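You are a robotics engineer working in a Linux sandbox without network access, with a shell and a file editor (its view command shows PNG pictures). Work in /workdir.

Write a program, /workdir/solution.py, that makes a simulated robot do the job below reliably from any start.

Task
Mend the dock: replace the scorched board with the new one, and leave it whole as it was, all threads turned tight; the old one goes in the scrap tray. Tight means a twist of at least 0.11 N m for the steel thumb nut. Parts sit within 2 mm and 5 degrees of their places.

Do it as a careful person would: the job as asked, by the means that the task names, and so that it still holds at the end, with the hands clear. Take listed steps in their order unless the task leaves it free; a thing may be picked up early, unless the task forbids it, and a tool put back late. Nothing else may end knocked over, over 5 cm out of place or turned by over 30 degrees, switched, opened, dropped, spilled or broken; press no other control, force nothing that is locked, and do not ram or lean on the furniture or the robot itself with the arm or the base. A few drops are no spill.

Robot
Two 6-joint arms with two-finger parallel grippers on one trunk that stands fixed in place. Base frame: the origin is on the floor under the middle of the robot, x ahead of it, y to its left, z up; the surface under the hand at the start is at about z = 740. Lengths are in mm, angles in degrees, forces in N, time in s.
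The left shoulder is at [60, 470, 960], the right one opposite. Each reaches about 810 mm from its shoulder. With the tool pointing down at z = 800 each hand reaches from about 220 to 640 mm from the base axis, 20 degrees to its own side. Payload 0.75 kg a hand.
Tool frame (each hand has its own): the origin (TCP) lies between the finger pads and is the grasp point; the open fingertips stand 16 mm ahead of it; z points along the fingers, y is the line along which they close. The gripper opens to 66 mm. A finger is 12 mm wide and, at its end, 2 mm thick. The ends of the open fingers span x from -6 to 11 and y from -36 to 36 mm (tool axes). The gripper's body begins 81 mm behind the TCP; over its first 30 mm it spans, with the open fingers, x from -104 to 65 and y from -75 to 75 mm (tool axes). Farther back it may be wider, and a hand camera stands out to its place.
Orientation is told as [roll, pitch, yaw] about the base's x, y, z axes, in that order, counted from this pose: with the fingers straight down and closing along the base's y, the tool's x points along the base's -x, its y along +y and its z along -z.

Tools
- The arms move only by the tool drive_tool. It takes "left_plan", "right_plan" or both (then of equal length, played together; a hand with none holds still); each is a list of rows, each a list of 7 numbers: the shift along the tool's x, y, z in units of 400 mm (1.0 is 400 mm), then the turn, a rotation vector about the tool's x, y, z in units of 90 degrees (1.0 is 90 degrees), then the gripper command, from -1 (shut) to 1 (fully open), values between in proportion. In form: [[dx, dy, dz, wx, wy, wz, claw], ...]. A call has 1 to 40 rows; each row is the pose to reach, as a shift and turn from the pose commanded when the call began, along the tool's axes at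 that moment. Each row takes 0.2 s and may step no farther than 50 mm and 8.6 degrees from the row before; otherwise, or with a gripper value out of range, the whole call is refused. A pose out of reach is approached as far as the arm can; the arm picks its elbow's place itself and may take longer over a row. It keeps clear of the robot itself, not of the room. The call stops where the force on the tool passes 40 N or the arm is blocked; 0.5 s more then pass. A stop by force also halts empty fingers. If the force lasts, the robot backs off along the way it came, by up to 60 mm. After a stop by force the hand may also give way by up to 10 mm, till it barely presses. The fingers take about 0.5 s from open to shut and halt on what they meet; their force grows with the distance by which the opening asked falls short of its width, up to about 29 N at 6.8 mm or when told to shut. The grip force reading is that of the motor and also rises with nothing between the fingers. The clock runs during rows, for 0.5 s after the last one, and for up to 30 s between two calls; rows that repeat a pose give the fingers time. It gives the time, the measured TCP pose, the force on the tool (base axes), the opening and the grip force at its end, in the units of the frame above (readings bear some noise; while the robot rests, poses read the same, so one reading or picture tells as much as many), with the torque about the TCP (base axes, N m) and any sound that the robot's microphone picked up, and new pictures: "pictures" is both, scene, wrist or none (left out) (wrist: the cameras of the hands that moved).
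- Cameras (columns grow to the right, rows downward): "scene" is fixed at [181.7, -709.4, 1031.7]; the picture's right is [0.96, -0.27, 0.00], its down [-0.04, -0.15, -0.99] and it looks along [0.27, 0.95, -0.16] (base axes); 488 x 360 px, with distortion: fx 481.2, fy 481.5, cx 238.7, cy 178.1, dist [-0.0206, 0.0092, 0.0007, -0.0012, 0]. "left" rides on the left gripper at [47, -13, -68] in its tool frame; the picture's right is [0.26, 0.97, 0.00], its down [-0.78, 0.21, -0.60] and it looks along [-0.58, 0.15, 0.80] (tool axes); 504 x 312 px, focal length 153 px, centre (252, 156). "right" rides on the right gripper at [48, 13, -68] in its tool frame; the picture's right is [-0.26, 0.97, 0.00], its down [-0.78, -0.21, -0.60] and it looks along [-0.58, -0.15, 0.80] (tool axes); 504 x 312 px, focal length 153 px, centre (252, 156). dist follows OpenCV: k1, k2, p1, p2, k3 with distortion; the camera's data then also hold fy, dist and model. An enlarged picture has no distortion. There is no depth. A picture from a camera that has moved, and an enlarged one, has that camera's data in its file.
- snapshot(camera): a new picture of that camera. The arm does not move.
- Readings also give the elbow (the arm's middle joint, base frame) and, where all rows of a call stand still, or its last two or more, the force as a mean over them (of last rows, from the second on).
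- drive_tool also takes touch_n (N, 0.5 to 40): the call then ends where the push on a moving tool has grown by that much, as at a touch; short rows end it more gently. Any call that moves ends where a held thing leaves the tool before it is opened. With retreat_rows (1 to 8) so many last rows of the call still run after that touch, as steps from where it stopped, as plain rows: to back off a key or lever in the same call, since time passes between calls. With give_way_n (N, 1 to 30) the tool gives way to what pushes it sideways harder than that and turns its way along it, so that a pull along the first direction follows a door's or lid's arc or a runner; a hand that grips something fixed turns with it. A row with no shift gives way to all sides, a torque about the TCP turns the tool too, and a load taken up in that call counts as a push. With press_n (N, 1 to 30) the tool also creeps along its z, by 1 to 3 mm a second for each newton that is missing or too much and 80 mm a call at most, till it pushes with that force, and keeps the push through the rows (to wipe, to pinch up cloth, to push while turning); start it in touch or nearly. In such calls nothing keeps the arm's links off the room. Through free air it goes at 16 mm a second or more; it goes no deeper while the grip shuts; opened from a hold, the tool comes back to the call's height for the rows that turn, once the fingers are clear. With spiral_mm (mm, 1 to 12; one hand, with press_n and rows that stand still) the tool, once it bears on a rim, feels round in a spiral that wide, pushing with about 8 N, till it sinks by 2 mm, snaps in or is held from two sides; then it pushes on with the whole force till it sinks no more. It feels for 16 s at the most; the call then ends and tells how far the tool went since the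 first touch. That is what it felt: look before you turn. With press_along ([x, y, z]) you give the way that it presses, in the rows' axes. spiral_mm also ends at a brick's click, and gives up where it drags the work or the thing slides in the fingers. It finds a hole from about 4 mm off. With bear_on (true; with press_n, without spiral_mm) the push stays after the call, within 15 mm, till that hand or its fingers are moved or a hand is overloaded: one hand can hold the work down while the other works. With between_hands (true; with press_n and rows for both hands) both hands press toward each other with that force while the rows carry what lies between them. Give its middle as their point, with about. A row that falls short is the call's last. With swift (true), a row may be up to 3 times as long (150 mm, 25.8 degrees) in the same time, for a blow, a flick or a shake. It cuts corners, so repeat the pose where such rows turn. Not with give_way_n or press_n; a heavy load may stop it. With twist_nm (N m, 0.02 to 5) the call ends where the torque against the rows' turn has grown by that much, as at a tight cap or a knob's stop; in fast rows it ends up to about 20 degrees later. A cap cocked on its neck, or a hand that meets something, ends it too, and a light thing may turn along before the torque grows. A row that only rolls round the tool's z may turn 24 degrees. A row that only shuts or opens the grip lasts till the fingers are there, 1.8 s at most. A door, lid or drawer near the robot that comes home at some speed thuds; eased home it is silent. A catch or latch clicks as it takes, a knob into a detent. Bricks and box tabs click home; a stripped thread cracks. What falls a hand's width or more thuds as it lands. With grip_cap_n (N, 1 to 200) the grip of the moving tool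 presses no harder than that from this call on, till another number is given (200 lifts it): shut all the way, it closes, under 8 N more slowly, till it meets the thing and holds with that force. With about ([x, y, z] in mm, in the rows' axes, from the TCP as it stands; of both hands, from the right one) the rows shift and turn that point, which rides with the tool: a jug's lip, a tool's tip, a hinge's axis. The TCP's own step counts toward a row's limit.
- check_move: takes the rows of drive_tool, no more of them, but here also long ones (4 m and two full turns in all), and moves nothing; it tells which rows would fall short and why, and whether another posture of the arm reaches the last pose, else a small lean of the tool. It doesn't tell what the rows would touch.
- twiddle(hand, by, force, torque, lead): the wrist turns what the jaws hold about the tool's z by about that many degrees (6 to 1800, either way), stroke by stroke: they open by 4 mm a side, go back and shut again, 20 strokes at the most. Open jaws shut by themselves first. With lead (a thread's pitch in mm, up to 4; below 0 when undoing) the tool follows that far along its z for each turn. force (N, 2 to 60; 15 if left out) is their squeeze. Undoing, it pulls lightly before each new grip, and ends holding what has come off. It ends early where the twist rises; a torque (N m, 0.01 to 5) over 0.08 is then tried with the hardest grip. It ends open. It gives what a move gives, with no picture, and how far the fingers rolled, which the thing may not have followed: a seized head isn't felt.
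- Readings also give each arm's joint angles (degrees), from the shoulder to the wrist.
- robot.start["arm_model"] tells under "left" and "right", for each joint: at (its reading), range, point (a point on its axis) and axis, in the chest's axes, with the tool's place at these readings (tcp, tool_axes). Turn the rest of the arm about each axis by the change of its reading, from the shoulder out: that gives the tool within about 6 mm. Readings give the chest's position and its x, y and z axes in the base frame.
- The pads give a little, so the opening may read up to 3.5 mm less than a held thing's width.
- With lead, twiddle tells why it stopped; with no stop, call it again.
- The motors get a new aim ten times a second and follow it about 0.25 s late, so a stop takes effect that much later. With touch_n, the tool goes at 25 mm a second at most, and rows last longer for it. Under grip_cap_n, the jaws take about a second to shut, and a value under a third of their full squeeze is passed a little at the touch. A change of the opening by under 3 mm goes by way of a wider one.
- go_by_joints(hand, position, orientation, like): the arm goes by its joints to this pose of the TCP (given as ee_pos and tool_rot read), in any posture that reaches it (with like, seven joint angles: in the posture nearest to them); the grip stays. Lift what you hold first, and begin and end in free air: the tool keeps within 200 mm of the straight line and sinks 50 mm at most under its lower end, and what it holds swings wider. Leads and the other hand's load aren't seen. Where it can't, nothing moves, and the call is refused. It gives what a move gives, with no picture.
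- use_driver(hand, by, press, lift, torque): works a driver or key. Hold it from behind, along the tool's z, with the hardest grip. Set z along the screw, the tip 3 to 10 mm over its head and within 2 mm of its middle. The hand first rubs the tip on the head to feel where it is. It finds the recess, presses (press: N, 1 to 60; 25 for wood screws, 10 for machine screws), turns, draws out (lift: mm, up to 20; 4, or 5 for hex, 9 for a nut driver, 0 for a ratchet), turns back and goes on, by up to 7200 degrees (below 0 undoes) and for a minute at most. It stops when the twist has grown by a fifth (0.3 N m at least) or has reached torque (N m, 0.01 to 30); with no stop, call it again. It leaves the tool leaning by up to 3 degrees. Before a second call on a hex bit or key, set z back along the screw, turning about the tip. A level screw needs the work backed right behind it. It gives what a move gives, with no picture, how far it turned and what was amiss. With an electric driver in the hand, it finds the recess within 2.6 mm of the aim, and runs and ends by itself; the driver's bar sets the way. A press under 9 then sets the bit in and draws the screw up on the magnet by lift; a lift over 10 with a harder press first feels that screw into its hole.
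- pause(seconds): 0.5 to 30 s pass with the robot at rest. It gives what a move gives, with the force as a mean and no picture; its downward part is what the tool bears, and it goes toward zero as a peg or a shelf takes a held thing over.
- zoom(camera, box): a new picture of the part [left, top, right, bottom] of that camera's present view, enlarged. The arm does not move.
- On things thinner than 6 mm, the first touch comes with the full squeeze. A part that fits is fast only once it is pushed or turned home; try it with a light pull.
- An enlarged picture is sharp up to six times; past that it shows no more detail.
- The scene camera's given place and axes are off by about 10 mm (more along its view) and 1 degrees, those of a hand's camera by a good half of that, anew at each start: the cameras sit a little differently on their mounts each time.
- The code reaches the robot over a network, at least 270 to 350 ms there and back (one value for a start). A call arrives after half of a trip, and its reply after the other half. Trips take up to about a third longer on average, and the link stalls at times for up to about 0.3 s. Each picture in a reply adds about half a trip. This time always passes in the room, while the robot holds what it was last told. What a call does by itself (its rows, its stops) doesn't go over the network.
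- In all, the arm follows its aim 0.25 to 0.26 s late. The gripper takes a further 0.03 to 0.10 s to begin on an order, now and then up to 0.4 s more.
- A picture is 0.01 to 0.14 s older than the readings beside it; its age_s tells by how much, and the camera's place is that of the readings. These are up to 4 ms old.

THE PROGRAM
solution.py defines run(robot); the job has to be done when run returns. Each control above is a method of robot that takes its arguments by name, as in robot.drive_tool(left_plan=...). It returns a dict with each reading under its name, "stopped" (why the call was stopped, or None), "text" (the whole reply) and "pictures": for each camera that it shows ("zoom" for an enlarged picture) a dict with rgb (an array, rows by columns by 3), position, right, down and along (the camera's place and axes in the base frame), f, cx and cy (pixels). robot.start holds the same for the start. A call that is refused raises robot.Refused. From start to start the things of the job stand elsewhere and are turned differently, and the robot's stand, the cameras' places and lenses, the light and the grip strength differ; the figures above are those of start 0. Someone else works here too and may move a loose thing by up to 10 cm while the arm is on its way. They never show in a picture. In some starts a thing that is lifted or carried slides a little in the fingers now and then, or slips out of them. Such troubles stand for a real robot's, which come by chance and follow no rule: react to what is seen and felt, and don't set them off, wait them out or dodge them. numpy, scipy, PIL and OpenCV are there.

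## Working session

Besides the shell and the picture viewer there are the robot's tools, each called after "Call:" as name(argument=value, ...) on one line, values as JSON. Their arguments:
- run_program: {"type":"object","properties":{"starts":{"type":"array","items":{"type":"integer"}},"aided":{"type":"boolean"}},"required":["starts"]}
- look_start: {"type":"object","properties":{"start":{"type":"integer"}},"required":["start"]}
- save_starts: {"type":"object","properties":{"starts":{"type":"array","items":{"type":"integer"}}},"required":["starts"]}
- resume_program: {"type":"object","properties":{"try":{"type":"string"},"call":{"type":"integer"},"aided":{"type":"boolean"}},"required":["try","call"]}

Start 0 reads:
time: 0.0
left_ee_pos: [403.9, 279.4, 985.4]
left_tool_rot: [0.5, 0.7, -0.2]
left_contact_force: [0.4, -0.2, -0.1]
left_wrist_torque: [0.01, 0.02, 0.02]
left_finger_gap: 65.9
left_grip_force: 0.0
left_joint angles: [29.0, 8.5, 0.0, 93.6, 0.0, 78.8, 28.8]
left_elbow: [150.0, 420.0, 1247.9]
right_ee_pos: [392.2, -139.9, 973.1]
right_tool_rot: [-0.7, 0.7, 0.2]
right_contact_force: [-0.3, -0.3, 0.0]
right_wrist_torque: [0.03, -0.01, 0.02]
right_finger_gap: 65.9
right_grip_force: 0.0
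right_joint angles: [44.8, 23.5, 0.0, 73.9, 0.0, 83.6, 44.6]
right_elbow: [184.0, -347.2, 1211.0]
chest position: [-0.0, -0.0, 960.0]
chest axes: [[1.0, 0.0, 0.0], [0.0, 1.0, 0.0], [0.0, 0.0, 1.0]]
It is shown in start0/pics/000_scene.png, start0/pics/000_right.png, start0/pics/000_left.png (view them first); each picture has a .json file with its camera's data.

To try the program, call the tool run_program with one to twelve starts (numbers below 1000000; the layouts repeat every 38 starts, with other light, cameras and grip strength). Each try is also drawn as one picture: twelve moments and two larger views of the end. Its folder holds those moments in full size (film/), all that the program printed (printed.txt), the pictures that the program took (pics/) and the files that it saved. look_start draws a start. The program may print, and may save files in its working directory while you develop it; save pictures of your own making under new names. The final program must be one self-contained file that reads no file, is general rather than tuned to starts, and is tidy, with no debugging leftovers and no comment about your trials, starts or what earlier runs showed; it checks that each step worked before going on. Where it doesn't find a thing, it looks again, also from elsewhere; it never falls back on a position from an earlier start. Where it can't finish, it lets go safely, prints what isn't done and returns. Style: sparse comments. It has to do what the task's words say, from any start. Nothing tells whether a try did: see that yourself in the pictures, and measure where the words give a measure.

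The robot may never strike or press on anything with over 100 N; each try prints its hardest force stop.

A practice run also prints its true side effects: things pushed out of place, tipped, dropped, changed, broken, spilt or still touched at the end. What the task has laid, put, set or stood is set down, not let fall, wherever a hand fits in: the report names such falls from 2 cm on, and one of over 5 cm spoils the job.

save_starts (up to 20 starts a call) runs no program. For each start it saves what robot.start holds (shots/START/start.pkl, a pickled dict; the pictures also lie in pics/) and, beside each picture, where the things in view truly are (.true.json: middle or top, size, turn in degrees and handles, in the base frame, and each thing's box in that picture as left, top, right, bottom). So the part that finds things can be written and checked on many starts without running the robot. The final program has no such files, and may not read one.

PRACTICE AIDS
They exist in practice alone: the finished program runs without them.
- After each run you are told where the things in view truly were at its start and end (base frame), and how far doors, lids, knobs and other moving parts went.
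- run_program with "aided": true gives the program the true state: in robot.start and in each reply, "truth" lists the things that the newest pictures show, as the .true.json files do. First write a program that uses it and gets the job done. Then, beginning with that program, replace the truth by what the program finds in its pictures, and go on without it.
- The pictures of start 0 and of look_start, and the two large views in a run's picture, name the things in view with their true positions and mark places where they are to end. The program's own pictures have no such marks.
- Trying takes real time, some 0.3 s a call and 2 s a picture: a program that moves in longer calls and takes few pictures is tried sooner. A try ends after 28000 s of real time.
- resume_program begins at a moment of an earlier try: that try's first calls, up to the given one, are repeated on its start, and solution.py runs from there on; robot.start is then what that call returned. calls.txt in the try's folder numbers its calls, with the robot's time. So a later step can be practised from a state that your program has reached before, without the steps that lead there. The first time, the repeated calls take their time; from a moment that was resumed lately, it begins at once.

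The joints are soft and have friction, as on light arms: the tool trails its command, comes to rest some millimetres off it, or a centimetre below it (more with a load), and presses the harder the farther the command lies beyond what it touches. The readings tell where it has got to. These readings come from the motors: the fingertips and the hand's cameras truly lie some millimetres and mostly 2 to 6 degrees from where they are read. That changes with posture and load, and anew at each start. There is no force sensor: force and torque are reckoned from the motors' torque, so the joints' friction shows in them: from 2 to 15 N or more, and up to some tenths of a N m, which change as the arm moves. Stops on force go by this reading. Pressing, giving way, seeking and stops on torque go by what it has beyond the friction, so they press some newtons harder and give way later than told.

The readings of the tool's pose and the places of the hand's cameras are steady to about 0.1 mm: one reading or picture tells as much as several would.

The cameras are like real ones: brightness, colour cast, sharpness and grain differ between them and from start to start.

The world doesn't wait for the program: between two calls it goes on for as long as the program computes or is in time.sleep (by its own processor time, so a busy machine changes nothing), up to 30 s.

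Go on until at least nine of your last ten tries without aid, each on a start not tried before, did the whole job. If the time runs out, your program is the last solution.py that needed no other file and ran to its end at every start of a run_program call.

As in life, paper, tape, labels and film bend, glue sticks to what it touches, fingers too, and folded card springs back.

```bash
cd /workdir; ls -laR . | head -50; cat start0/pics/*.json; nproc; free -g
```

```text
.:
total 16
drwxr-xr-x  4 agent agent 4096 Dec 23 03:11 .
drwxr-xr-x 22 root  root  4096 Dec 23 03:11 ..
drwxr-xr-x  2 agent agent 4096 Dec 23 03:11 pics
drwxr-xr-x  3 agent agent 4096 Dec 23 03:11 start0

./pics:
total 8
drwxr-xr-x 2 agent agent 4096 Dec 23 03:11 .
drwxr-xr-x 4 agent agent 4096 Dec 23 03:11 ..

./start0:
total 12
drwxr-xr-x 3 agent agent 4096 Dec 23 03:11 .
drwxr-xr-x 4 agent agent 4096 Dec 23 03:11 ..
drwxr-xr-x 2 agent agent 4096 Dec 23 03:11 pics

./start0/pics:
total 700
drwxr-xr-x 2 agent agent   4096 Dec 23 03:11 .
drwxr-xr-x 3 agent agent   4096 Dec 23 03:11 ..
-rw-r--r-- 1 agent agent    195 Jan  1  1970 000_left.json
-rw-r--r-- 1 agent agent 199655 Jan  1  1970 000_left.png
-rw-r--r-- 1 agent agent    199 Jan  1  1970 000_right.json
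-rw-r--r-- 1 agent agent 230767 Jan  1  1970 000_right.png
-rw-r--r-- 1 agent agent    274 Jan  1  1970 000_scene.json
-rw-r--r-- 1 agent agent 258922 Jan  1  1970 000_scene.png
{"position": [358.2, 265.9, 1053.3], "right": [-0.2533, 0.9673, 0.0116], "down": [0.7848, 0.1986, 0.587], "along": [0.5656, 0.1578, -0.8094], "f": 152.6, "cx": 252.0, "cy": 156.0, "age_s": 0.028}{"position": [345.3, -126.4, 1040.6], "right": [0.2522, 0.9676, -0.0154], "down": [0.7846, -0.1951, 0.5886], "along": [0.5665, -0.1605, -0.8083], "f": 152.6, "cx": 252.0, "cy": 156.0, "age_s": 0.039}{"position": [181.7, -709.4, 1031.7], "right": [0.9633, -0.2685, 0.0], "down": [-0.0427, -0.153, -0.9873], "along": [0.2651, 0.9511, -0.1589], "f": 481.2, "cx": 238.7, "cy": 178.1, "fy": 481.5, "dist": [-0.0206, 0.0092, 0.0007, -0.0012, 0], "model": "radial", "age_s": 0.09}2
               total        used        free      shared  buff/cache   available
Mem:               3           0           3           0           0           3
Swap:              0           0           0
```

View /workdir/start0/pics/000_scene.png

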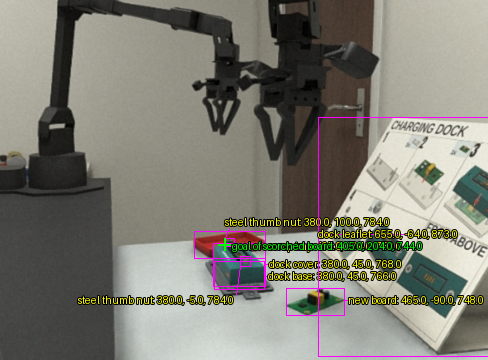

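View /workdir/start0/pics/000_right.png

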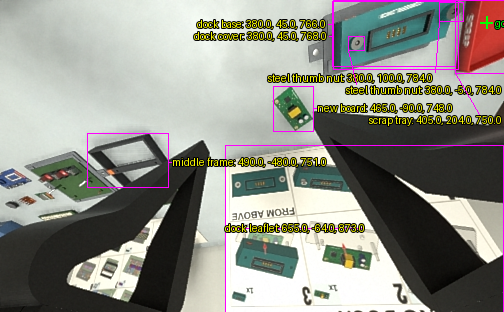

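View /workdir/start0/pics/000_left.png

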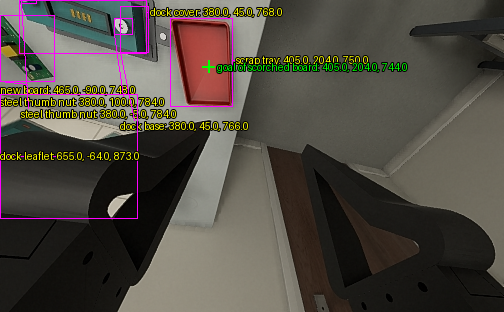

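Call:
save_starts(starts=[0,1,2,3,4,5,6,7,8,9,10,11,12,13,14,15,16,17,18,19])

```text
shots/0: start.pkl, pics/000_scene.true.json, pics/000_right.true.json, pics/000_left.true.json
shots/1: start.pkl, pics/000_scene.true.json, pics/000_right.true.json, pics/000_left.true.json
shots/2: start.pkl, pics/000_scene.true.json, pics/000_right.true.json, pics/000_left.true.json
shots/3: start.pkl, pics/000_scene.true.json, pics/000_right.true.json, pics/000_left.true.json
shots/4: start.pkl, pics/000_scene.true.json, pics/000_right.true.json, pics/000_left.true.json
shots/5: start.pkl, pics/000_scene.true.json, pics/000_right.true.json, pics/000_left.true.json
shots/6: start.pkl, pics/000_scene.true.json, pics/000_right.true.json, pics/000_left.true.json
shots/7: start.pkl, pics/000_scene.true.json, pics/000_right.true.json, pics/000_left.true.json
shots/8: start.pkl, pics/000_scene.true.json, pics/000_right.true.json, pics/000_left.true.json
shots/9: start.pkl, pics/000_scene.true.json, pics/000_right.true.json, pics/000_left.true.json
shots/10: start.pkl, pics/000_scene.true.json, pics/000_right.true.json, pics/000_left.true.json
shots/11: start.pkl, pics/000_scene.true.json, pics/000_right.true.json, pics/000_left.true.json
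shots/12: start.pkl, pics/000_scene.true.json, pics/000_right.true.json, pics/000_left.true.json
shots/13: start.pkl, pics/000_scene.true.json, pics/000_right.true.json, pics/000_left.true.json
shots/14: start.pkl, pics/000_scene.true.json, pics/000_right.true.json, pics/000_left.true.json
shots/15: start.pkl, pics/000_scene.true.json, pics/000_right.true.json, pics/000_left.true.json
shots/16: start.pkl, pics/000_scene.true.json, pics/000_right.true.json, pics/000_left.true.json
shots/17: start.pkl, pics/000_scene.true.json, pics/000_right.true.json, pics/000_left.true.json
shots/18: start.pkl, pics/000_scene.true.json, pics/000_right.true.json, pics/000_left.true.json
shots/19: start.pkl, pics/000_scene.true.json, pics/000_right.true.json, pics/000_left.true.json
```

Call:
look_start(start=1)

```text
time: 0.0
left_ee_pos: [382.6, 310.3, 1016.7]
left_tool_rot: [0.4, 0.7, -0.1]
left_contact_force: [-0.1, 0.1, 0.6]
left_wrist_torque: [0.0, -0.05, -0.01]
left_finger_gap: 66.0
left_grip_force: 0.1
left_joint angles: [26.4, 1.3, 0.0, 96.8, 0.0, 82.8, 26.2]
left_elbow: [119.0, 441.1, 1259.0]
right_ee_pos: [346.1, -64.7, 974.9]
right_tool_rot: [-0.7, 0.5, 0.3]
right_contact_force: [0.7, 0.1, 0.2]
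right_wrist_torque: [0.01, 0.01, 0.0]
right_finger_gap: 66.0
right_grip_force: 0.0
right_joint angles: [54.8, 29.6, 0.0, 63.7, 0.0, 87.6, 54.5]
right_elbow: [175.1, -306.9, 1192.1]
chest position: [0.1, 0.3, 959.9]
chest axes: [[1.0, 0.0, 0.0], [0.0, 1.0, 0.0], [0.0, 0.0, 1.0]]
pictures: runs/002_start1/pics/000_scene.png, runs/002_start1/pics/000_right.png, runs/002_start1/pics/000_left.png
```

```bash
cd /workdir; cat shots/0/pics/000_scene.true.json; echo; cat shots/0/pics/000_right.true.json; echo; python3 -c "
import pickle
d=pickle.load(open('shots/0/start.pkl','rb'))
for k,v in d.items():
    if k=='pictures':
        for c,p in v.items(): print(c,{a:(b if a!='rgb' else b.shape) for a,b in p.items()})
    else: print(k,repr(v))
"; python3 -c "import cv2,scipy,numpy,sys;print(cv2.__version__,scipy.__version__,numpy.__version__,sys.version)"; pip list 2>/dev/null
```

```text
{"time_s": 0.0, "things": [{"name": "new board", "centre": [465.0, -90.0, 748.0], "size": [82.0, 42.0, 15.0], "yaw": -156.0, "tilt": 0, "foot_top_z": [740.0, 755.0], "box": [286, 288, 344, 315]}, {"name": "dock cover", "centre": [380.0, 45.0, 768.0], "size": [130.0, 56.0, 33.0], "yaw": -90.0, "tilt": 0, "foot_top_z": [752.0, 785.0], "box": [213, 243, 265, 286]}, {"name": "steel thumb nut", "centre": [380.0, 100.0, 784.0], "size": [15.0, 15.0, 11.0], "yaw": -90.0, "tilt": 0, "foot_top_z": [779.0, 790.0], "box": [225, 238, 234, 246]}, {"name": "steel thumb nut", "centre": [380.0, -5.0, 784.0], "size": [15.0, 15.0, 11.0], "yaw": -90.0, "tilt": 0, "foot_top_z": [779.0, 790.0], "box": [240, 256, 250, 266]}, {"name": "scrap tray", "top": [405.0, 204.0, 744.0], "size": [119.0, 79.0], "yaw": 13.0}, {"name": "scrap tray", "centre": [405.0, 204.0, 750.0], "size": [125.0, 85.0, 20.0], "yaw": 13.0, "tilt":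 0, "foot_top_z": [740.0, 760.0], "box": [194, 231, 265, 258]}, {"name": "dock base", "centre": [380.0, 45.0, 766.0], "size": [130.0, 56.0, 43.0], "yaw": -90.0, "tilt": 0, "foot_top_z": [745.0, 788.0], "box": [214, 261, 264, 289]}, {"name": "dock leaflet", "centre": [655.0, -64.0, 873.0], "size": [420.0, 193.0, 265.0], "yaw": -95.0, "tilt": 0, "foot_top_z": [740.0, 1005.0], "box": [318, 117, 491, 356]}, {"name": "middle frame", "centre": [490.0, -480.0, 751.0], "size": [150.0, 128.0, 23.0], "yaw": -92.0, "tilt": 0, "foot_top_z": [740.0, 763.0]}]}
{"time_s": 0.0, "things": [{"name": "new board", "centre": [465.0, -90.0, 748.0], "size": [82.0, 42.0, 15.0], "yaw": -156.0, "tilt": 0, "foot_top_z": [740.0, 755.0], "box": [273, 86, 313, 131]}, {"name": "dock cover", "centre": [380.0, 45.0, 768.0], "size": [130.0, 56.0, 33.0], "yaw": -90.0, "tilt": 0, "foot_top_z": [752.0, 785.0], "box": [333, 0, 458, 69]}, {"name": "steel thumb nut", "centre": [380.0, 100.0, 784.0], "size": [15.0, 15.0, 11.0], "yaw": -90.0, "tilt": 0, "foot_top_z": [779.0, 790.0], "box": [439, 2, 463, 21]}, {"name": "steel thumb nut", "centre": [380.0, -5.0, 784.0], "size": [15.0, 15.0, 11.0], "yaw": -90.0, "tilt": 0, "foot_top_z": [779.0, 790.0], "box": [348, 36, 364, 50]}, {"name": "scrap tray", "top": [405.0, 204.0, 744.0], "size": [119.0, 79.0], "yaw": 13.0}, {"name": "scrap tray", "centre": [405.0, 204.0, 750.0], "size": [125.0, 85.0, 20.0], "yaw": 13.0, "tilt": 0, "foot_top_z": [740.0, 760.0], "box": [455, 0, 504, 73]}, {"name": "dock base", "centre": [380.0, 45.0, 766.0], "size": [130.0, 56.0, 43.0], "yaw": -90.0, "tilt": 0, "foot_top_z": [745.0, 788.0], "box": [332, 1, 455, 66]}, {"name": "dock leaflet", "centre": [655.0, -64.0, 873.0], "size": [420.0, 193.0, 265.0], "yaw": -95.0, "tilt": 0, "foot_top_z":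 [740.0, 1005.0], "box": [225, 145, 503, 312]}, {"name": "middle frame", "centre": [490.0, -480.0, 751.0], "size": [150.0, 128.0, 23.0], "yaw": -92.0, "tilt": 0, "foot_top_z": [740.0, 763.0], "box": [87, 133, 168, 187]}]}
stopped None
text 'time: 0.0\nleft_ee_pos: [403.9, 279.4, 985.4]\nleft_tool_rot: [0.5, 0.7, -0.2]\nleft_contact_force: [0.4, -0.2, -0.1]\nleft_wrist_torque: [0.01, 0.02, 0.02]\nleft_finger_gap: 65.9\nleft_grip_force: 0.0\nleft_joint angles: [29.0, 8.5, 0.0, 93.6, 0.0, 78.8, 28.8]\nleft_elbow: [150.0, 420.0, 1247.9]\nright_ee_pos: [392.2, -139.9, 973.1]\nright_tool_rot: [-0.7, 0.7, 0.2]\nright_contact_force: [-0.3, -0.3, 0.0]\nright_wrist_torque: [0.03, -0.01, 0.02]\nright_finger_gap: 65.9\nright_grip_force: 0.0\nright_joint angles: [44.8, 23.5, 0.0, 73.9, 0.0, 83.6, 44.6]\nright_elbow: [184.0, -347.2, 1211.0]\nchest position: [-0.0, -0.0, 960.0]\nchest axes: [[1.0, 0.0, 0.0], [0.0, 1.0, 0.0], [0.0, 0.0, 1.0]]'
time 0.0
left_ee_pos [403.9, 279.4, 985.4]
left_tool_rot [0.5, 0.7, -0.2]
left_contact_force [0.4, -0.2, -0.1]
left_wrist_torque [0.01, 0.02, 0.02]
left_finger_gap 65.9
left_grip_force 0.0
left_joint angles [29.0, 8.5, 0.0, 93.6, 0.0, 78.8, 28.8]
left_elbow [150.0, 420.0, 1247.9]
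right_ee_pos [392.2, -139.9, 973.1]
right_tool_rot [-0.7, 0.7, 0.2]
right_contact_force [-0.3, -0.3, 0.0]
right_wrist_torque [0.03, -0.01, 0.02]
right_finger_gap 65.9
right_grip_force 0.0
right_joint angles [44.8, 23.5, 0.0, 73.9, 0.0, 83.6, 44.6]
right_elbow [184.0, -347.2, 1211.0]
chest position [-0.0, -0.0, 960.0]
chest axes [[1.0, 0.0, 0.0], [0.0, 1.0, 0.0], [0.0, 0.0, 1.0]]
scene {'position': array([ 181.7, -709.4, 1031.7]), 'right': array([ 0.9633, -0.2685,  0.    ]), 'down': array([-0.0427, -0.153 , -0.9873]), 'along': array([ 0.2651,  0.9511, -0.1589]), 'f': 481.2, 'cx': 238.7, 'cy': 178.1, 'fy': 481.5, 'dist': array([-0.0206,  0.0092,  0.0007, -0.0012,  0.    ]), 'model': 'radial', 'age_s': 0.09, 'rgb': (360, 488, 3)}
right {'position': array([ 345.3, -126.4, 1040.6]), 'right': array([ 0.2522,  0.9676, -0.0154]), 'down': array([ 0.7846, -0.1951,  0.5886]), 'along': array([ 0.5665, -0.1605, -0.8083]), 'f': 152.6, 'cx': 252.0, 'cy': 156.0, 'age_s': 0.039, 'rgb': (312, 504, 3)}
left {'position': array([ 358.2,  265.9, 1053.3]), 'right': array([-0.2533,  0.9673,  0.0116]), 'down': array([0.7848, 0.1986, 0.587 ]), 'along': array([ 0.5656,  0.1578, -0.8094]), 'f': 152.6, 'cx': 252.0, 'cy': 156.0, 'age_s': 0.028, 'rgb': (312, 504, 3)}
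arm_model {'left': {'at': [29.04, 8.48, 0.0, 93.65, -0.05, 78.79, 28.82], 'range': [[-175.0, 175.0], [-104.0, 70.0], [0.0, 0.0], [2.0, 178.0], [-175.0, 175.0], [-105.0, 126.0], [-175.0, 175.0]], 'point': [[60.0, 470.0, -48.0], [60.0, 470.0, 0.0], [60.0, 470.0, 0.0], [150.2, 419.9, 287.9], [321.1, 325.0, 245.9], [406.6, 277.6, 224.9], [405.2, 278.5, 120.2]], 'axis': [[0.0, 0.0, -1.0], [0.4854, 0.8743, 0.0], [0.0, 0.0, 0.0], [0.4854, 0.8743, 0.0], [-0.8548, 0.4746, 0.2102], [0.4856, 0.8742, 0.0008], [0.0137, -0.0086, 0.9999]], 'slides': [False, False, False, False, False, False, False], 'tcp': [403.9, 279.3, 25.2], 'tool_axes': [[-0.9999, 0.0031, 0.013], [0.0032, 1.0, 0.0085], [-0.0129, 0.0086, -0.9999]]}, 'right': {'at': [44.81, 23.5, 0.0, 73.88, 0.03, 83.62, 44.56], 'range': [[-175.0, 175.0], [-104.0, 70.0], [0.0, 0.0], [2.0, 178.0], [-175.0, 175.0], [-105.0, 126.0], [-175.0, 175.0]], 'point': [[60.0, -470.0, -48.0], [60.0, -470.0, 0.0], [60.0, -470.0, 0.0], [183.6, -347.2, 251.4], [324.4, -207.4, 225.7], [394.7, -137.5, 212.8], [393.4, -138.8, 108.1]], 'axis': [[0.0, 0.0, 1.0], [-0.7047, 0.7095, 0.0], [0.0, 0.0, 0.0], [-0.7047, 0.7095, 0.0], [0.7036, 0.6989, -0.1285], [-0.7047, 0.7095, 0.0005], [-0.0127, -0.012, -0.9998]], 'slides': [False, False, False, False, False, False, False], 'tcp': [392.3, -139.9, 13.1], 'tool_axes': [[-0.9999, -0.0034, 0.0119], [-0.0035, 0.9999, -0.0119], [-0.0119, -0.012, -0.9999]]}}
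4.12.0 1.16.1 2.3.5 3.13.15 (main, Aug  5 2026, 12:25:43) [GCC 15.3.0]
```

```bash
cd /workdir; mkdir -p tmp; cat > tmp/mont.py <<'E'
import sys,pickle,numpy as np,cv2
def mont(ims,cols):
    h=max(i.shape[0] for i in ims);w=max(i.shape[1] for i in ims)
    rows=(len(ims)+cols-1)//cols
    o=np.zeros((rows*h,cols*w,3),np.uint8)
    for k,i in enumerate(ims):
        o[k//cols*h:k//cols*h+i.shape[0],k%cols*w:k%cols*w+i.shape[1]]=i
    return o
if __name__=='__main__':
    out=sys.argv[1];cols=int(sys.argv[2])
    ims=[]
    for f in sys.argv[3:]:
        i=cv2.imread(f); cv2.putText(i,f[-22:],(3,12),0,0.4,(0,255,255),1); ims.append(i)
    cv2.imwrite(out,mont(ims,cols))
E
ls shots/0/pics; python3 tmp/mont.py tmp/a.png 3 $(for s in 0 1 2 3; do for c in scene right left; do echo shots/$s/pics/000_$c.png; done; done)
```

```text
000_left.json
000_left.png
000_left.true.json
000_right.json
000_right.png
000_right.true.json
000_scene.json
000_scene.png
000_scene.true.json
```

View /workdir/tmp/a.png

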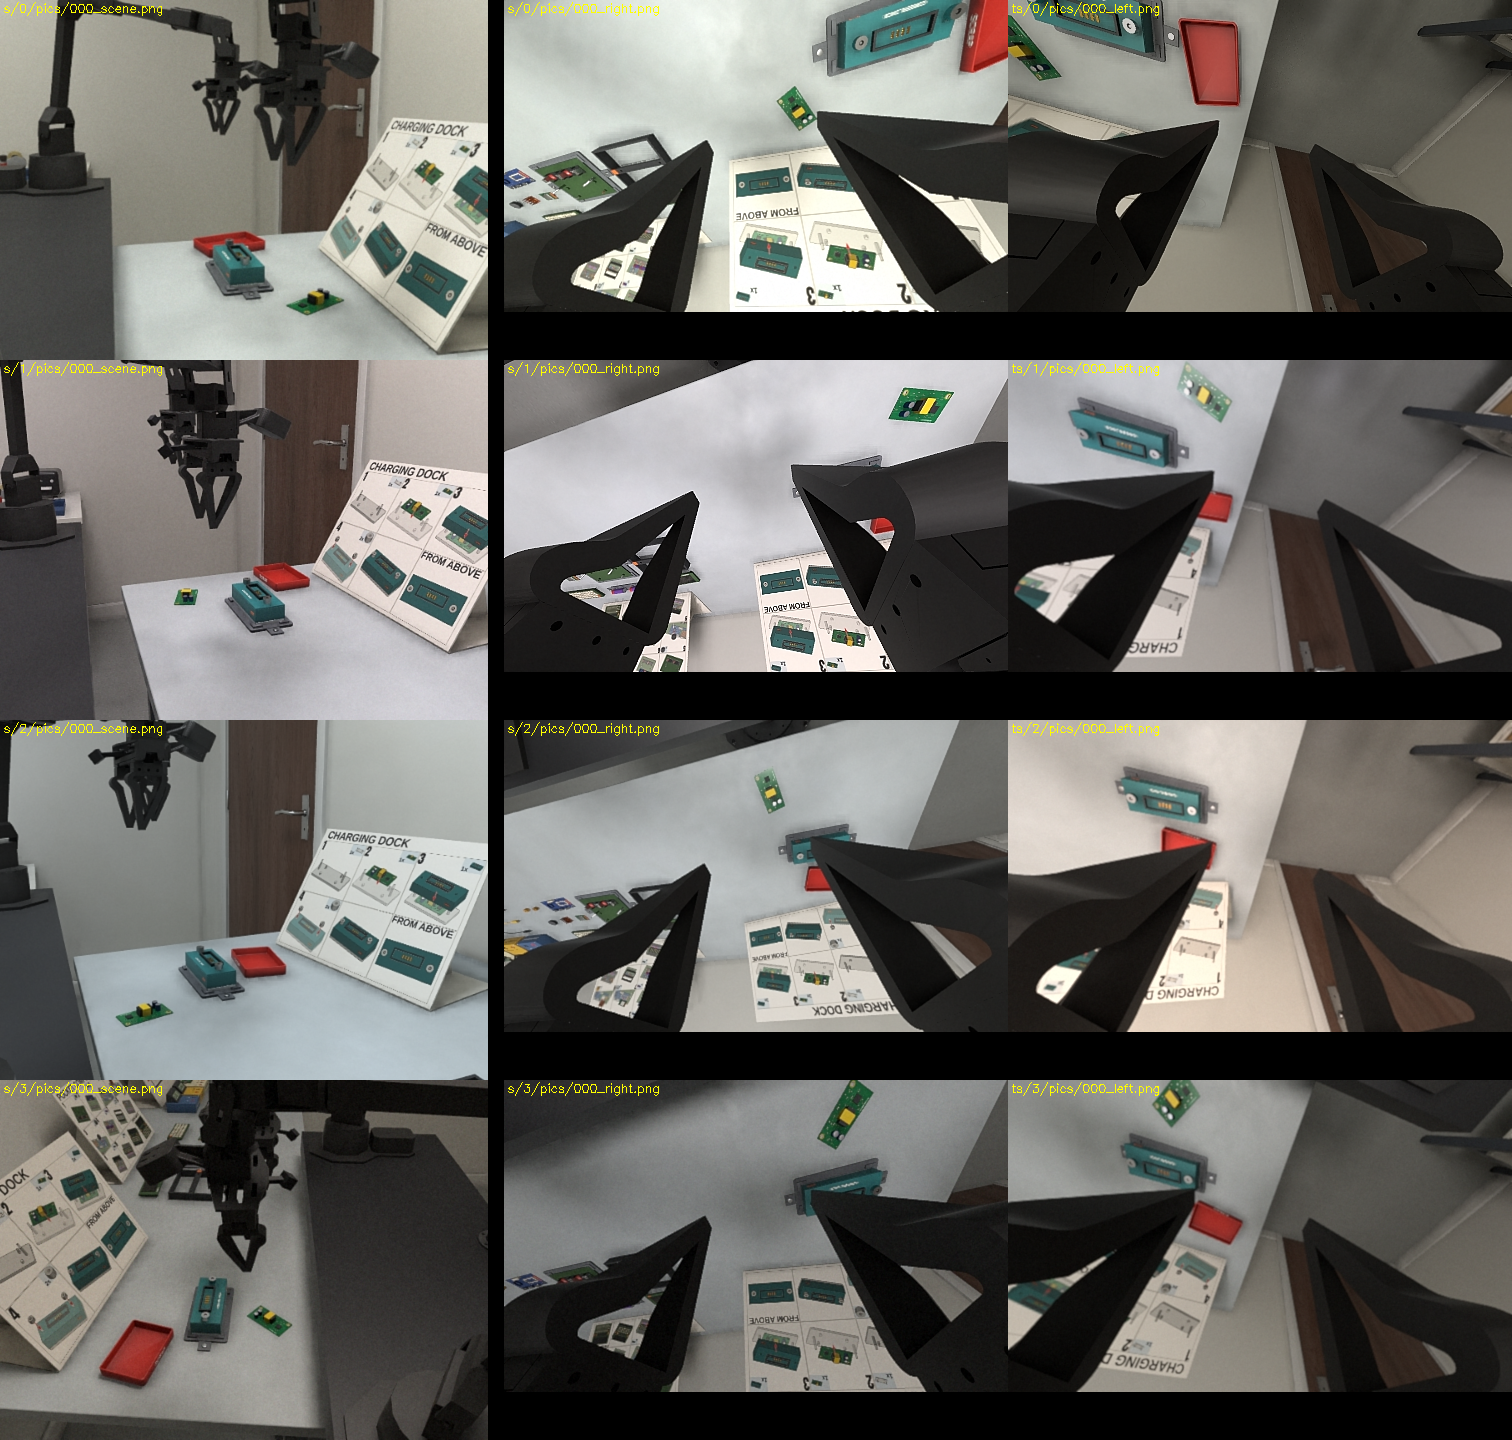

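Call:
save_starts(starts=[20,21,22,23,24,25,26,27,28,29,30,31,32,33,34,35,36,37])

```text
shots/20: start.pkl, pics/000_scene.true.json, pics/000_right.true.json, pics/000_left.true.json
shots/21: start.pkl, pics/000_scene.true.json, pics/000_right.true.json, pics/000_left.true.json
shots/22: start.pkl, pics/000_scene.true.json, pics/000_right.true.json, pics/000_left.true.json
shots/23: start.pkl, pics/000_scene.true.json, pics/000_right.true.json, pics/000_left.true.json
shots/24: start.pkl, pics/000_scene.true.json, pics/000_right.true.json, pics/000_left.true.json
shots/25: start.pkl, pics/000_scene.true.json, pics/000_right.true.json, pics/000_left.true.json
shots/26: start.pkl, pics/000_scene.true.json, pics/000_right.true.json, pics/000_left.true.json
shots/27: start.pkl, pics/000_scene.true.json, pics/000_right.true.json, pics/000_left.true.json
shots/28: start.pkl, pics/000_scene.true.json, pics/000_right.true.json, pics/000_left.true.json
shots/29: start.pkl, pics/000_scene.true.json, pics/000_right.true.json, pics/000_left.true.json
shots/30: start.pkl, pics/000_scene.true.json, pics/000_right.true.json, pics/000_left.true.json
shots/31: start.pkl, pics/000_scene.true.json, pics/000_right.true.json, pics/000_left.true.json
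shots/32: start.pkl, pics/000_scene.true.json, pics/000_right.true.json, pics/000_left.true.json
shots/33: start.pkl, pics/000_scene.true.json, pics/000_right.true.json, pics/000_left.true.json
shots/34: start.pkl, pics/000_scene.true.json, pics/000_right.true.json, pics/000_left.true.json
shots/35: start.pkl, pics/000_scene.true.json, pics/000_right.true.json, pics/000_left.true.json
shots/36: start.pkl, pics/000_scene.true.json, pics/000_right.true.json, pics/000_left.true.json
shots/37: start.pkl, pics/000_scene.true.json, pics/000_right.true.json, pics/000_left.true.json
```

```bash
cd /workdir; cat > tmp/tab.py <<'E'
import json,pickle,numpy as np
names=set()
for s in range(38):
    T={}
    for c in ('scene','right','left'):
        for t in json.load(open(f'shots/{s}/pics/000_{c}.true.json'))['things']:
            if 'centre' in t: T[(t['name'],tuple(t['centre']))]=t
    d=pickle.load(open(f'shots/{s}/start.pkl','rb'))
    o=f'{s:2d} '
    for n in ('dock cover','steel thumb nut','new board','scrap tray','dock leaflet'):
        for (k,c),t in T.items():
            names.add((k,tuple(t['size'])))
            if k==n:
                o+=f"{n.split()[-1][:3]}({c[0]:.0f},{c[1]:.0f}"+(f",{c[2]:.0f}" if n=='dock cover' else '')+(f";{t['yaw']:.0f}) " if 'nut' not in n else ')')
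    print(o,'cam',np.round(d['scene']['position']).astype(int).tolist())
print(sorted(names))
E
python3 tmp/tab.py
```

```text
Traceback (most recent call last):
  File "/workdir/tmp/tab.py", line 15, in <module>
    print(o,'cam',np.round(d['scene']['position']).astype(int).tolist())
                           ~^^^^^^^^^
KeyError: 'scene'
```

```bash
cd /workdir; sed -i "s/d\['scene'\]/d['pictures']['scene']/" tmp/tab.py; python3 tmp/tab.py
```

```text
 0 cov(380,45,768;-90) nut(380,100)nut(380,-5)boa(465,-90;-156) tra(405,204;13) lea(655,-64;-95)  cam [182, -709, 1032]
 1 cov(480,95,768;-90) nut(480,150)nut(480,45)boa(372,216;71) tra(596,243;-88)  cam [185, -651, 1105]
 2 cov(430,45,768;-90) nut(430,100)nut(430,-5)boa(284,-54;-167) tra(546,79;-99)  cam [153, -771, 1089]
 3 cov(380,145,768;-90) nut(380,200)nut(380,95)boa(263,157;141) tra(495,259;-103) lea(689,88;-98)  cam [277, 788, 1360]
 4 cov(430,95,768;-90) nut(430,150)nut(430,45)boa(394,-52;132) tra(563,113;-104)  cam [271, -626, 1356]
 5 cov(480,95,768;-90) nut(480,150)nut(480,45)boa(377,-83;175) tra(364,91;27) lea(682,42;-105)  cam [283, 678, 1356]
 6 cov(430,45,768;-90) nut(430,100)nut(430,-5)boa(472,-142;161) tra(563,112;-87)  cam [366, 614, 1347]
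 7 cov(380,145,768;-90) nut(380,200)nut(380,95)boa(270,201;179) tra(504,95;-94) lea(725,117;-104)  cam [10, 760, 1351]
 8 cov(480,-55,768;-90) nut(480,0)nut(480,-105)boa(326,-202;126) tra(348,66;-174)  cam [199, 677, 1080]
 9 cov(480,-55,768;-90) nut(480,0)nut(480,-105)boa(320,12;143) tra(609,37;-77)  cam [283, -147, 1729]
10 cov(380,95,768;-90) nut(380,150)nut(380,45)boa(310,-87;-117) tra(513,102;-84)  cam [260, 826, 1060]
11 cov(430,-55,768;-90) nut(430,0)nut(430,-105)boa(278,-44;141) tra(528,39;-79)  cam [-166, 497, 1228]
12 cov(430,95,768;-90) nut(430,150)nut(430,45)boa(262,31;17) tra(548,214;-82) lea(776,56;-106)  cam [-136, -468, 1225]
13 cov(430,145,768;-90) nut(430,200)nut(430,95)boa(307,154;118) tra(541,277;-68)  cam [-41, 829, 1149]
14 cov(430,95,768;-90) nut(430,150)nut(430,45)boa(277,155;169) tra(537,181;-85)  cam [121, 341, 1701]
15 cov(430,-5,768;-90) nut(430,50)nut(430,-55)boa(540,-2;139) tra(531,131;-84)  cam [137, 591, 1314]
16 cov(380,95,768;-90) nut(380,150)nut(380,45)boa(287,233;-87) tra(501,213;-101) lea(697,39;-97)  cam [22, 715, 1321]
17 cov(430,-5,768;-90) nut(430,50)nut(430,-55)boa(330,-146;-2) tra(307,32;-103) lea(635,-71;-81)  cam [-237, 492, 1164]
18 cov(430,95,768;-90) nut(430,150)nut(430,45)boa(294,60;27) tra(580,149;-106)  cam [-190, -458, 1125]
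19 cov(530,95,768;-90) nut(530,150)nut(530,45)boa(470,-49;99) tra(403,148;-130)  cam [249, 791, 1094]
20 cov(430,45,768;-90) nut(430,100)nut(430,-5)boa(280,61;120) tra(561,200;-90)  cam [210, 67, 1717]
21 cov(480,95,768;-90) nut(480,150)nut(480,45)boa(380,70;-63) tra(530,233;-11)  cam [5, 782, 1138]
22 cov(430,-55,768;-90) nut(430,0)nut(430,-105)boa(344,-220;-118) tra(573,86;-81)  cam [162, 702, 1070]
23 cov(380,95,768;-90) nut(380,150)nut(380,45)boa(334,-82;-73) tra(505,134;-99) lea(705,15;-98)  cam [288, 730, 1338]
24 cov(380,145,768;-90) nut(380,200)nut(380,95)boa(309,288;-7) tra(485,299;-89) lea(694,32;-102)  cam [324, 1008, 1042]
25 cov(430,45,768;-90) nut(430,100)nut(430,-5)boa(279,-122;178) tra(549,170;-88) lea(736,-2;-98)  cam [382, 800, 1164]
26 cov(380,45,768;-90) nut(380,100)nut(380,-5)boa(287,184;105) tra(495,158;-84) lea(677,36;-85)  cam [198, -700, 1051]
27 cov(380,145,768;-90) nut(380,200)nut(380,95)boa(336,-56;-68) tra(397,295;153) lea(670,139;-88)  cam [258, -608, 1033]
28 cov(480,95,768;-90) nut(480,150)nut(480,45)boa(370,-113;-116) tra(588,205;-86)  cam [287, 823, 1064]
29 cov(430,95,768;-90) nut(430,150)nut(430,45)boa(466,-72;69) tra(536,231;-76) lea(727,74;-96)  cam [164, 724, 1214]
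30 cov(430,95,768;-90) nut(430,150)nut(430,45)boa(298,9;144) tra(578,234;-76)  cam [169, 916, 1106]
31 cov(480,45,768;-90) nut(480,100)nut(480,-5)boa(359,-12;113) tra(589,198;-85)  cam [-196, -413, 1035]
32 cov(380,95,768;-90) nut(380,150)nut(380,45)boa(338,-74;99) tra(328,252;-158) lea(622,3;-82)  cam [310, -696, 1055]
33 cov(380,145,768;-90) nut(380,200)nut(380,95)boa(282,-4;-21) tra(492,271;-73) lea(691,11;-82)  cam [-3, 806, 1227]
34 cov(480,45,768;-90) nut(480,100)nut(480,-5)boa(384,-70;88) tra(612,166;-94)  cam [169, -567, 1304]
35 cov(480,45,768;-90) nut(480,100)nut(480,-5)boa(332,-1;29) tra(358,168;-53)  cam [383, -688, 1242]
36 cov(330,95,768;-90) nut(330,150)nut(330,45)boa(316,-125;-168) tra(439,197;-76) lea(657,48;-79)  cam [338, -726, 1040]
37 cov(430,-55,768;-90) nut(430,0)nut(430,-105)boa(494,-192;-104) tra(461,90;23)  cam [419, -708, 1369]
[('dock base', (130.0, 56.0, 43.0)), ('dock cover', (130.0, 56.0, 33.0)), ('dock leaflet', (420.0, 193.0, 265.0)), ('middle frame', (150.0, 128.0, 23.0)), ('new board', (82.0, 42.0, 15.0)), ('scrap tray', (125.0, 85.0, 20.0)), ('steel thumb nut', (15.0, 15.0, 11.0))]
```

```bash
cd /workdir; mkdir -p dev; cat > dev/lib0.py <<'E'
import numpy as np, cv2, pickle
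from scipy.spatial.transform import Rotation as Rot
R0 = np.diag([-1.0, 1.0, -1.0])
def rpy(r): return Rot.from_euler('xyz', r, degrees=True).as_matrix() @ R0
def to_rpy(R): return Rot.from_matrix(R @ R0).as_euler('xyz', degrees=True)
class Arm:
    def __init__(s, robot, name):
        s.r, s.n = robot, name
        s.last = robot.start
        s.cp = np.array(s.last[name+'_ee_pos']); s.cR = rpy(s.last[name+'_tool_rot']); s.claw = 1.0
    @property
    def p(s): return np.array(s.last[s.n+'_ee_pos'])
    @property
    def R(s): return rpy(s.last[s.n+'_tool_rot'])
    def show(s, tag=''):
        l = s.last; n = s.n
        print(tag, 't', l['time'], 'cmd', s.cp.round(1), to_rpy(s.cR).round(1), 'pos', l[n+'_ee_pos'], l[n+'_tool_rot'], 'F', l[n+'_contact_force'], 'T', l[n+'_wrist_torque'], 'gap', l[n+'_finger_gap'], l[n+'_grip_force'], 'q', l[n+'_joint angles'], l['stopped'])
    def go(s, p=None, R=None, gap=None, step=40, astep=8, hold=0, **kw):
        p = s.cp if p is None else np.array(p, float); R = s.cR if R is None else R
        if gap is not None: s.claw = float(np.clip(gap/33-1, -1, 1))
        d = s.cR.T @ (p - s.cp); w = Rot.from_matrix(s.cR.T @ R).as_rotvec(degrees=True)
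        n = int(max(1, np.ceil(np.linalg.norm(d)/step), np.ceil(np.linalg.norm(w)/astep)))
        n = min(n, 40-hold)
        rows = [[*(d*k/n/400), *(w*k/n/90), s.claw] for k in range(1, n+1)]
        rows += [rows[-1]]*hold
        s.last = s.r.drive_tool(**{s.n+'_plan': [[float(v) for v in r] for r in rows]}, **kw)
        s.cp, s.cR = p, R
        s.show('go')
        return s.last
E
cat dev/lib0.py > solution.py; cat >> solution.py <<'E'
def run(robot):
    print(robot.start['truth'])
    print([a for a in dir(robot) if not a.startswith('_')])
    P=[]
    def z(c,b):
        r=robot.zoom(camera=c,box=b); P.append(r['pictures']['zoom']); print(r['text'], {k:(v if k!='rgb' else v.shape) for k,v in P[-1].items()})
    z('scene',[270,100,488,290])
    z('scene',[300,115,400,190])
    z('scene',[388,130,488,205])
    z('scene',[275,175,385,257])
    z('scene',[165,215,255,285])
    z('scene',[105,262,185,322])
    a=Arm(robot,'right')
    a.go([450,45,880],rpy([0,0,0]),pictures='both')
    print(a.last['text'])
    z('right',[126,0,378,156])
    a.go([440,45,830],rpy([0,0,0]),pictures='wrist')
    z('right',[126,0,378,156])
    a.go([430,-5,810],rpy([0,0,0]),pictures='both')
    z('right',[126,40,378,196])
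    a.go([430,-5,880],rpy([0,0,0]))
    a.go([300,-54,880],rpy([0,0,0]))
    a.go([300,-54,800],rpy([0,0,0]),pictures='wrist')
    z('right',[126,0,378,156])
    a.go(gap=30,hold=2,pictures='wrist')
    a.go(gap=0,hold=2,pictures='wrist')
    pickle.dump(P,open('z.pkl','wb'))
E
```

```text
(no output)
```

Call:
run_program(starts=[2], aided=true)

```text
start 2: the program ran to its end; ended at 18 s after 18 calls; force stops 0; side effects: none; picture: runs/004_start2/film.png
truly, at the start (base frame, mm): new board middle [284.0, -54.0, 748.0], turned -167.0 degrees; dock cover middle [430.0, 45.0, 768.0], turned -90.0 degrees; steel thumb nut middle [430.0, 100.0, 784.0], turned -90.0 degrees; steel thumb nut middle [430.0, -5.0, 784.0], turned -90.0 degrees; scrap tray top [546.0, 79.0, 744.0], turned -99.0 degrees; dock base middle [430.0, 45.0, 766.0], turned -90.0 degrees; scrap tray middle [546.0, 79.0, 750.0], turned -99.0 degrees
truly, at the end (base frame, mm): new board middle [284.0, -54.0, 748.0], turned -167.0 degrees; dock cover middle [430.0, 45.0, 768.0], turned -90.0 degrees; steel thumb nut middle [430.0, 100.0, 784.0], turned -90.0 degrees; steel thumb nut middle [430.0, -5.0, 784.0], turned -90.0 degrees; scrap tray top [546.0, 79.0, 744.0], turned -99.0 degrees; dock base middle [430.0, 45.0, 766.0], turned -90.0 degrees; scrap tray middle [546.0, 79.0, 750.0], turned -99.0 degrees
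; it has an f, cx and cy of its own {'position': array([ 339. ,   17.8, 1009.6]), 'right': array([ 0.2599,  0.9657, -0.0044]), 'down': array([ 0.7775, -0.2065,  0.594 ]), 'along': array([ 0.5727, -0.1578, -0.8044]), 'f': 305.3, 'cx': 252.0, 'cy': 312.0, 'age_s': 0.053, 'rgb': (312, 504, 3)}
go t 6.6 cmd [440.  45. 830.] [0. 0. 0.] pos [376.8, 3.1, 877.3] [-1.3, 0.9, 0.0] F [7.4, 11.8, -0.1] T [-0.05, 0.09, 0.04] gap 66.0 0.0 q [56.2, 52.9, 0.0, 40.2, 0.1, 88.5, 56.1] None
2.00 times; it has an f, cx and cy of its own {'position': array([329.6,  16.7, 944.6]), 'right': array([ 0.2564,  0.9662, -0.0283]), 'down': array([ 0.7866, -0.1915,  0.5871]), 'along': array([ 0.5618, -0.1728, -0.809 ]), 'f': 305.3, 'cx': 252.0, 'cy': 312.0, 'age_s': 0.053, 'rgb': (312, 504, 3)}
go t 8.5 cmd [430.  -5. 810.] [0. 0. 0.] pos [369.3, -47.6, 859.5] [-1.2, 0.9, -0.2] F [4.9, 7.4, -1.6] T [-0.05, 0.05, 0.02] gap 66.0 0.0 q [53.7, 41.1, 0.0, 66.0, 0.1, 74.5, 53.9] None
2.00 times; it has an f, cx and cy of its own {'position': array([322.5, -34.1, 926.7]), 'right': array([ 0.2599,  0.9653, -0.0262]), 'down': array([ 0.7857, -0.1956,  0.5869]), 'along': array([ 0.5613, -0.173 , -0.8092]), 'f': 305.3, 'cx': 252.0, 'cy': 232.0, 'age_s': 0.034, 'rgb': (312, 504, 3)}
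go t 10.5 cmd [430.  -5. 880.] [0. 0. 0.] pos [369.1, -47.3, 925.2] [-1.5, 1.2, -0.1] F [0.3, 0.6, -2.7] T [0.07, -0.09, -0.02] gap 66.0 0.1 q [53.8, 38.1, 0.0, 58.4, 0.1, 85.3, 53.8] None
go t 12.2 cmd [300. -54. 880.] [0. 0. 0.] pos [240.7, -95.1, 937.7] [-0.8, 0.4, 0.2] F [3.3, 6.3, -0.4] T [-0.09, 0.08, -0.01] gap 66.0 0.0 q [64.2, 15.1, 0.0, 93.8, 0.1, 72.1, 64.0] None
go t 13.4 cmd [300. -54. 800.] [0. 0. 0.] pos [240.8, -95.5, 869.7] [0.4, -0.2, 0.0] F [0.5, 1.5, 1.4] T [-0.09, 0.04, 0.02] gap 66.0 0.0 q [64.3, 19.6, 0.0, 101.1, 0.0, 58.9, 64.2] None
2.00 times; it has an f, cx and cy of its own {'position': array([192.6, -83.2, 935.8]), 'right': array([0.2568, 0.9665, 0.0061]), 'down': array([ 0.7739, -0.2093,  0.5978]), 'along': array([ 0.5789, -0.1488, -0.8017]), 'f': 305.3, 'cx': 252.0, 'cy': 312.0, 'age_s': 0.031, 'rgb': (312, 504, 3)}
go t 15.7 cmd [300. -54. 800.] [0. 0. 0.] pos [240.4, -95.5, 867.7] [0.3, -0.2, 0.0] F [-0.1, -0.9, 2.6] T [-0.17, 0.06, -0.01] gap 29.9 0.0 q [64.3, 19.8, 0.0, 101.3, 0.0, 58.6, 64.2] None
go t 17.5 cmd [300. -54. 800.] [0. 0. 0.] pos [240.3, -95.7, 867.5] [0.3, -0.2, 0.0] F [0.0, -0.2, 1.0] T [0.01, -0.02, 0.05] gap 0.0 18.0 q [64.3, 19.8, 0.0, 101.3, 0.0, 58.6, 64.2] None
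```

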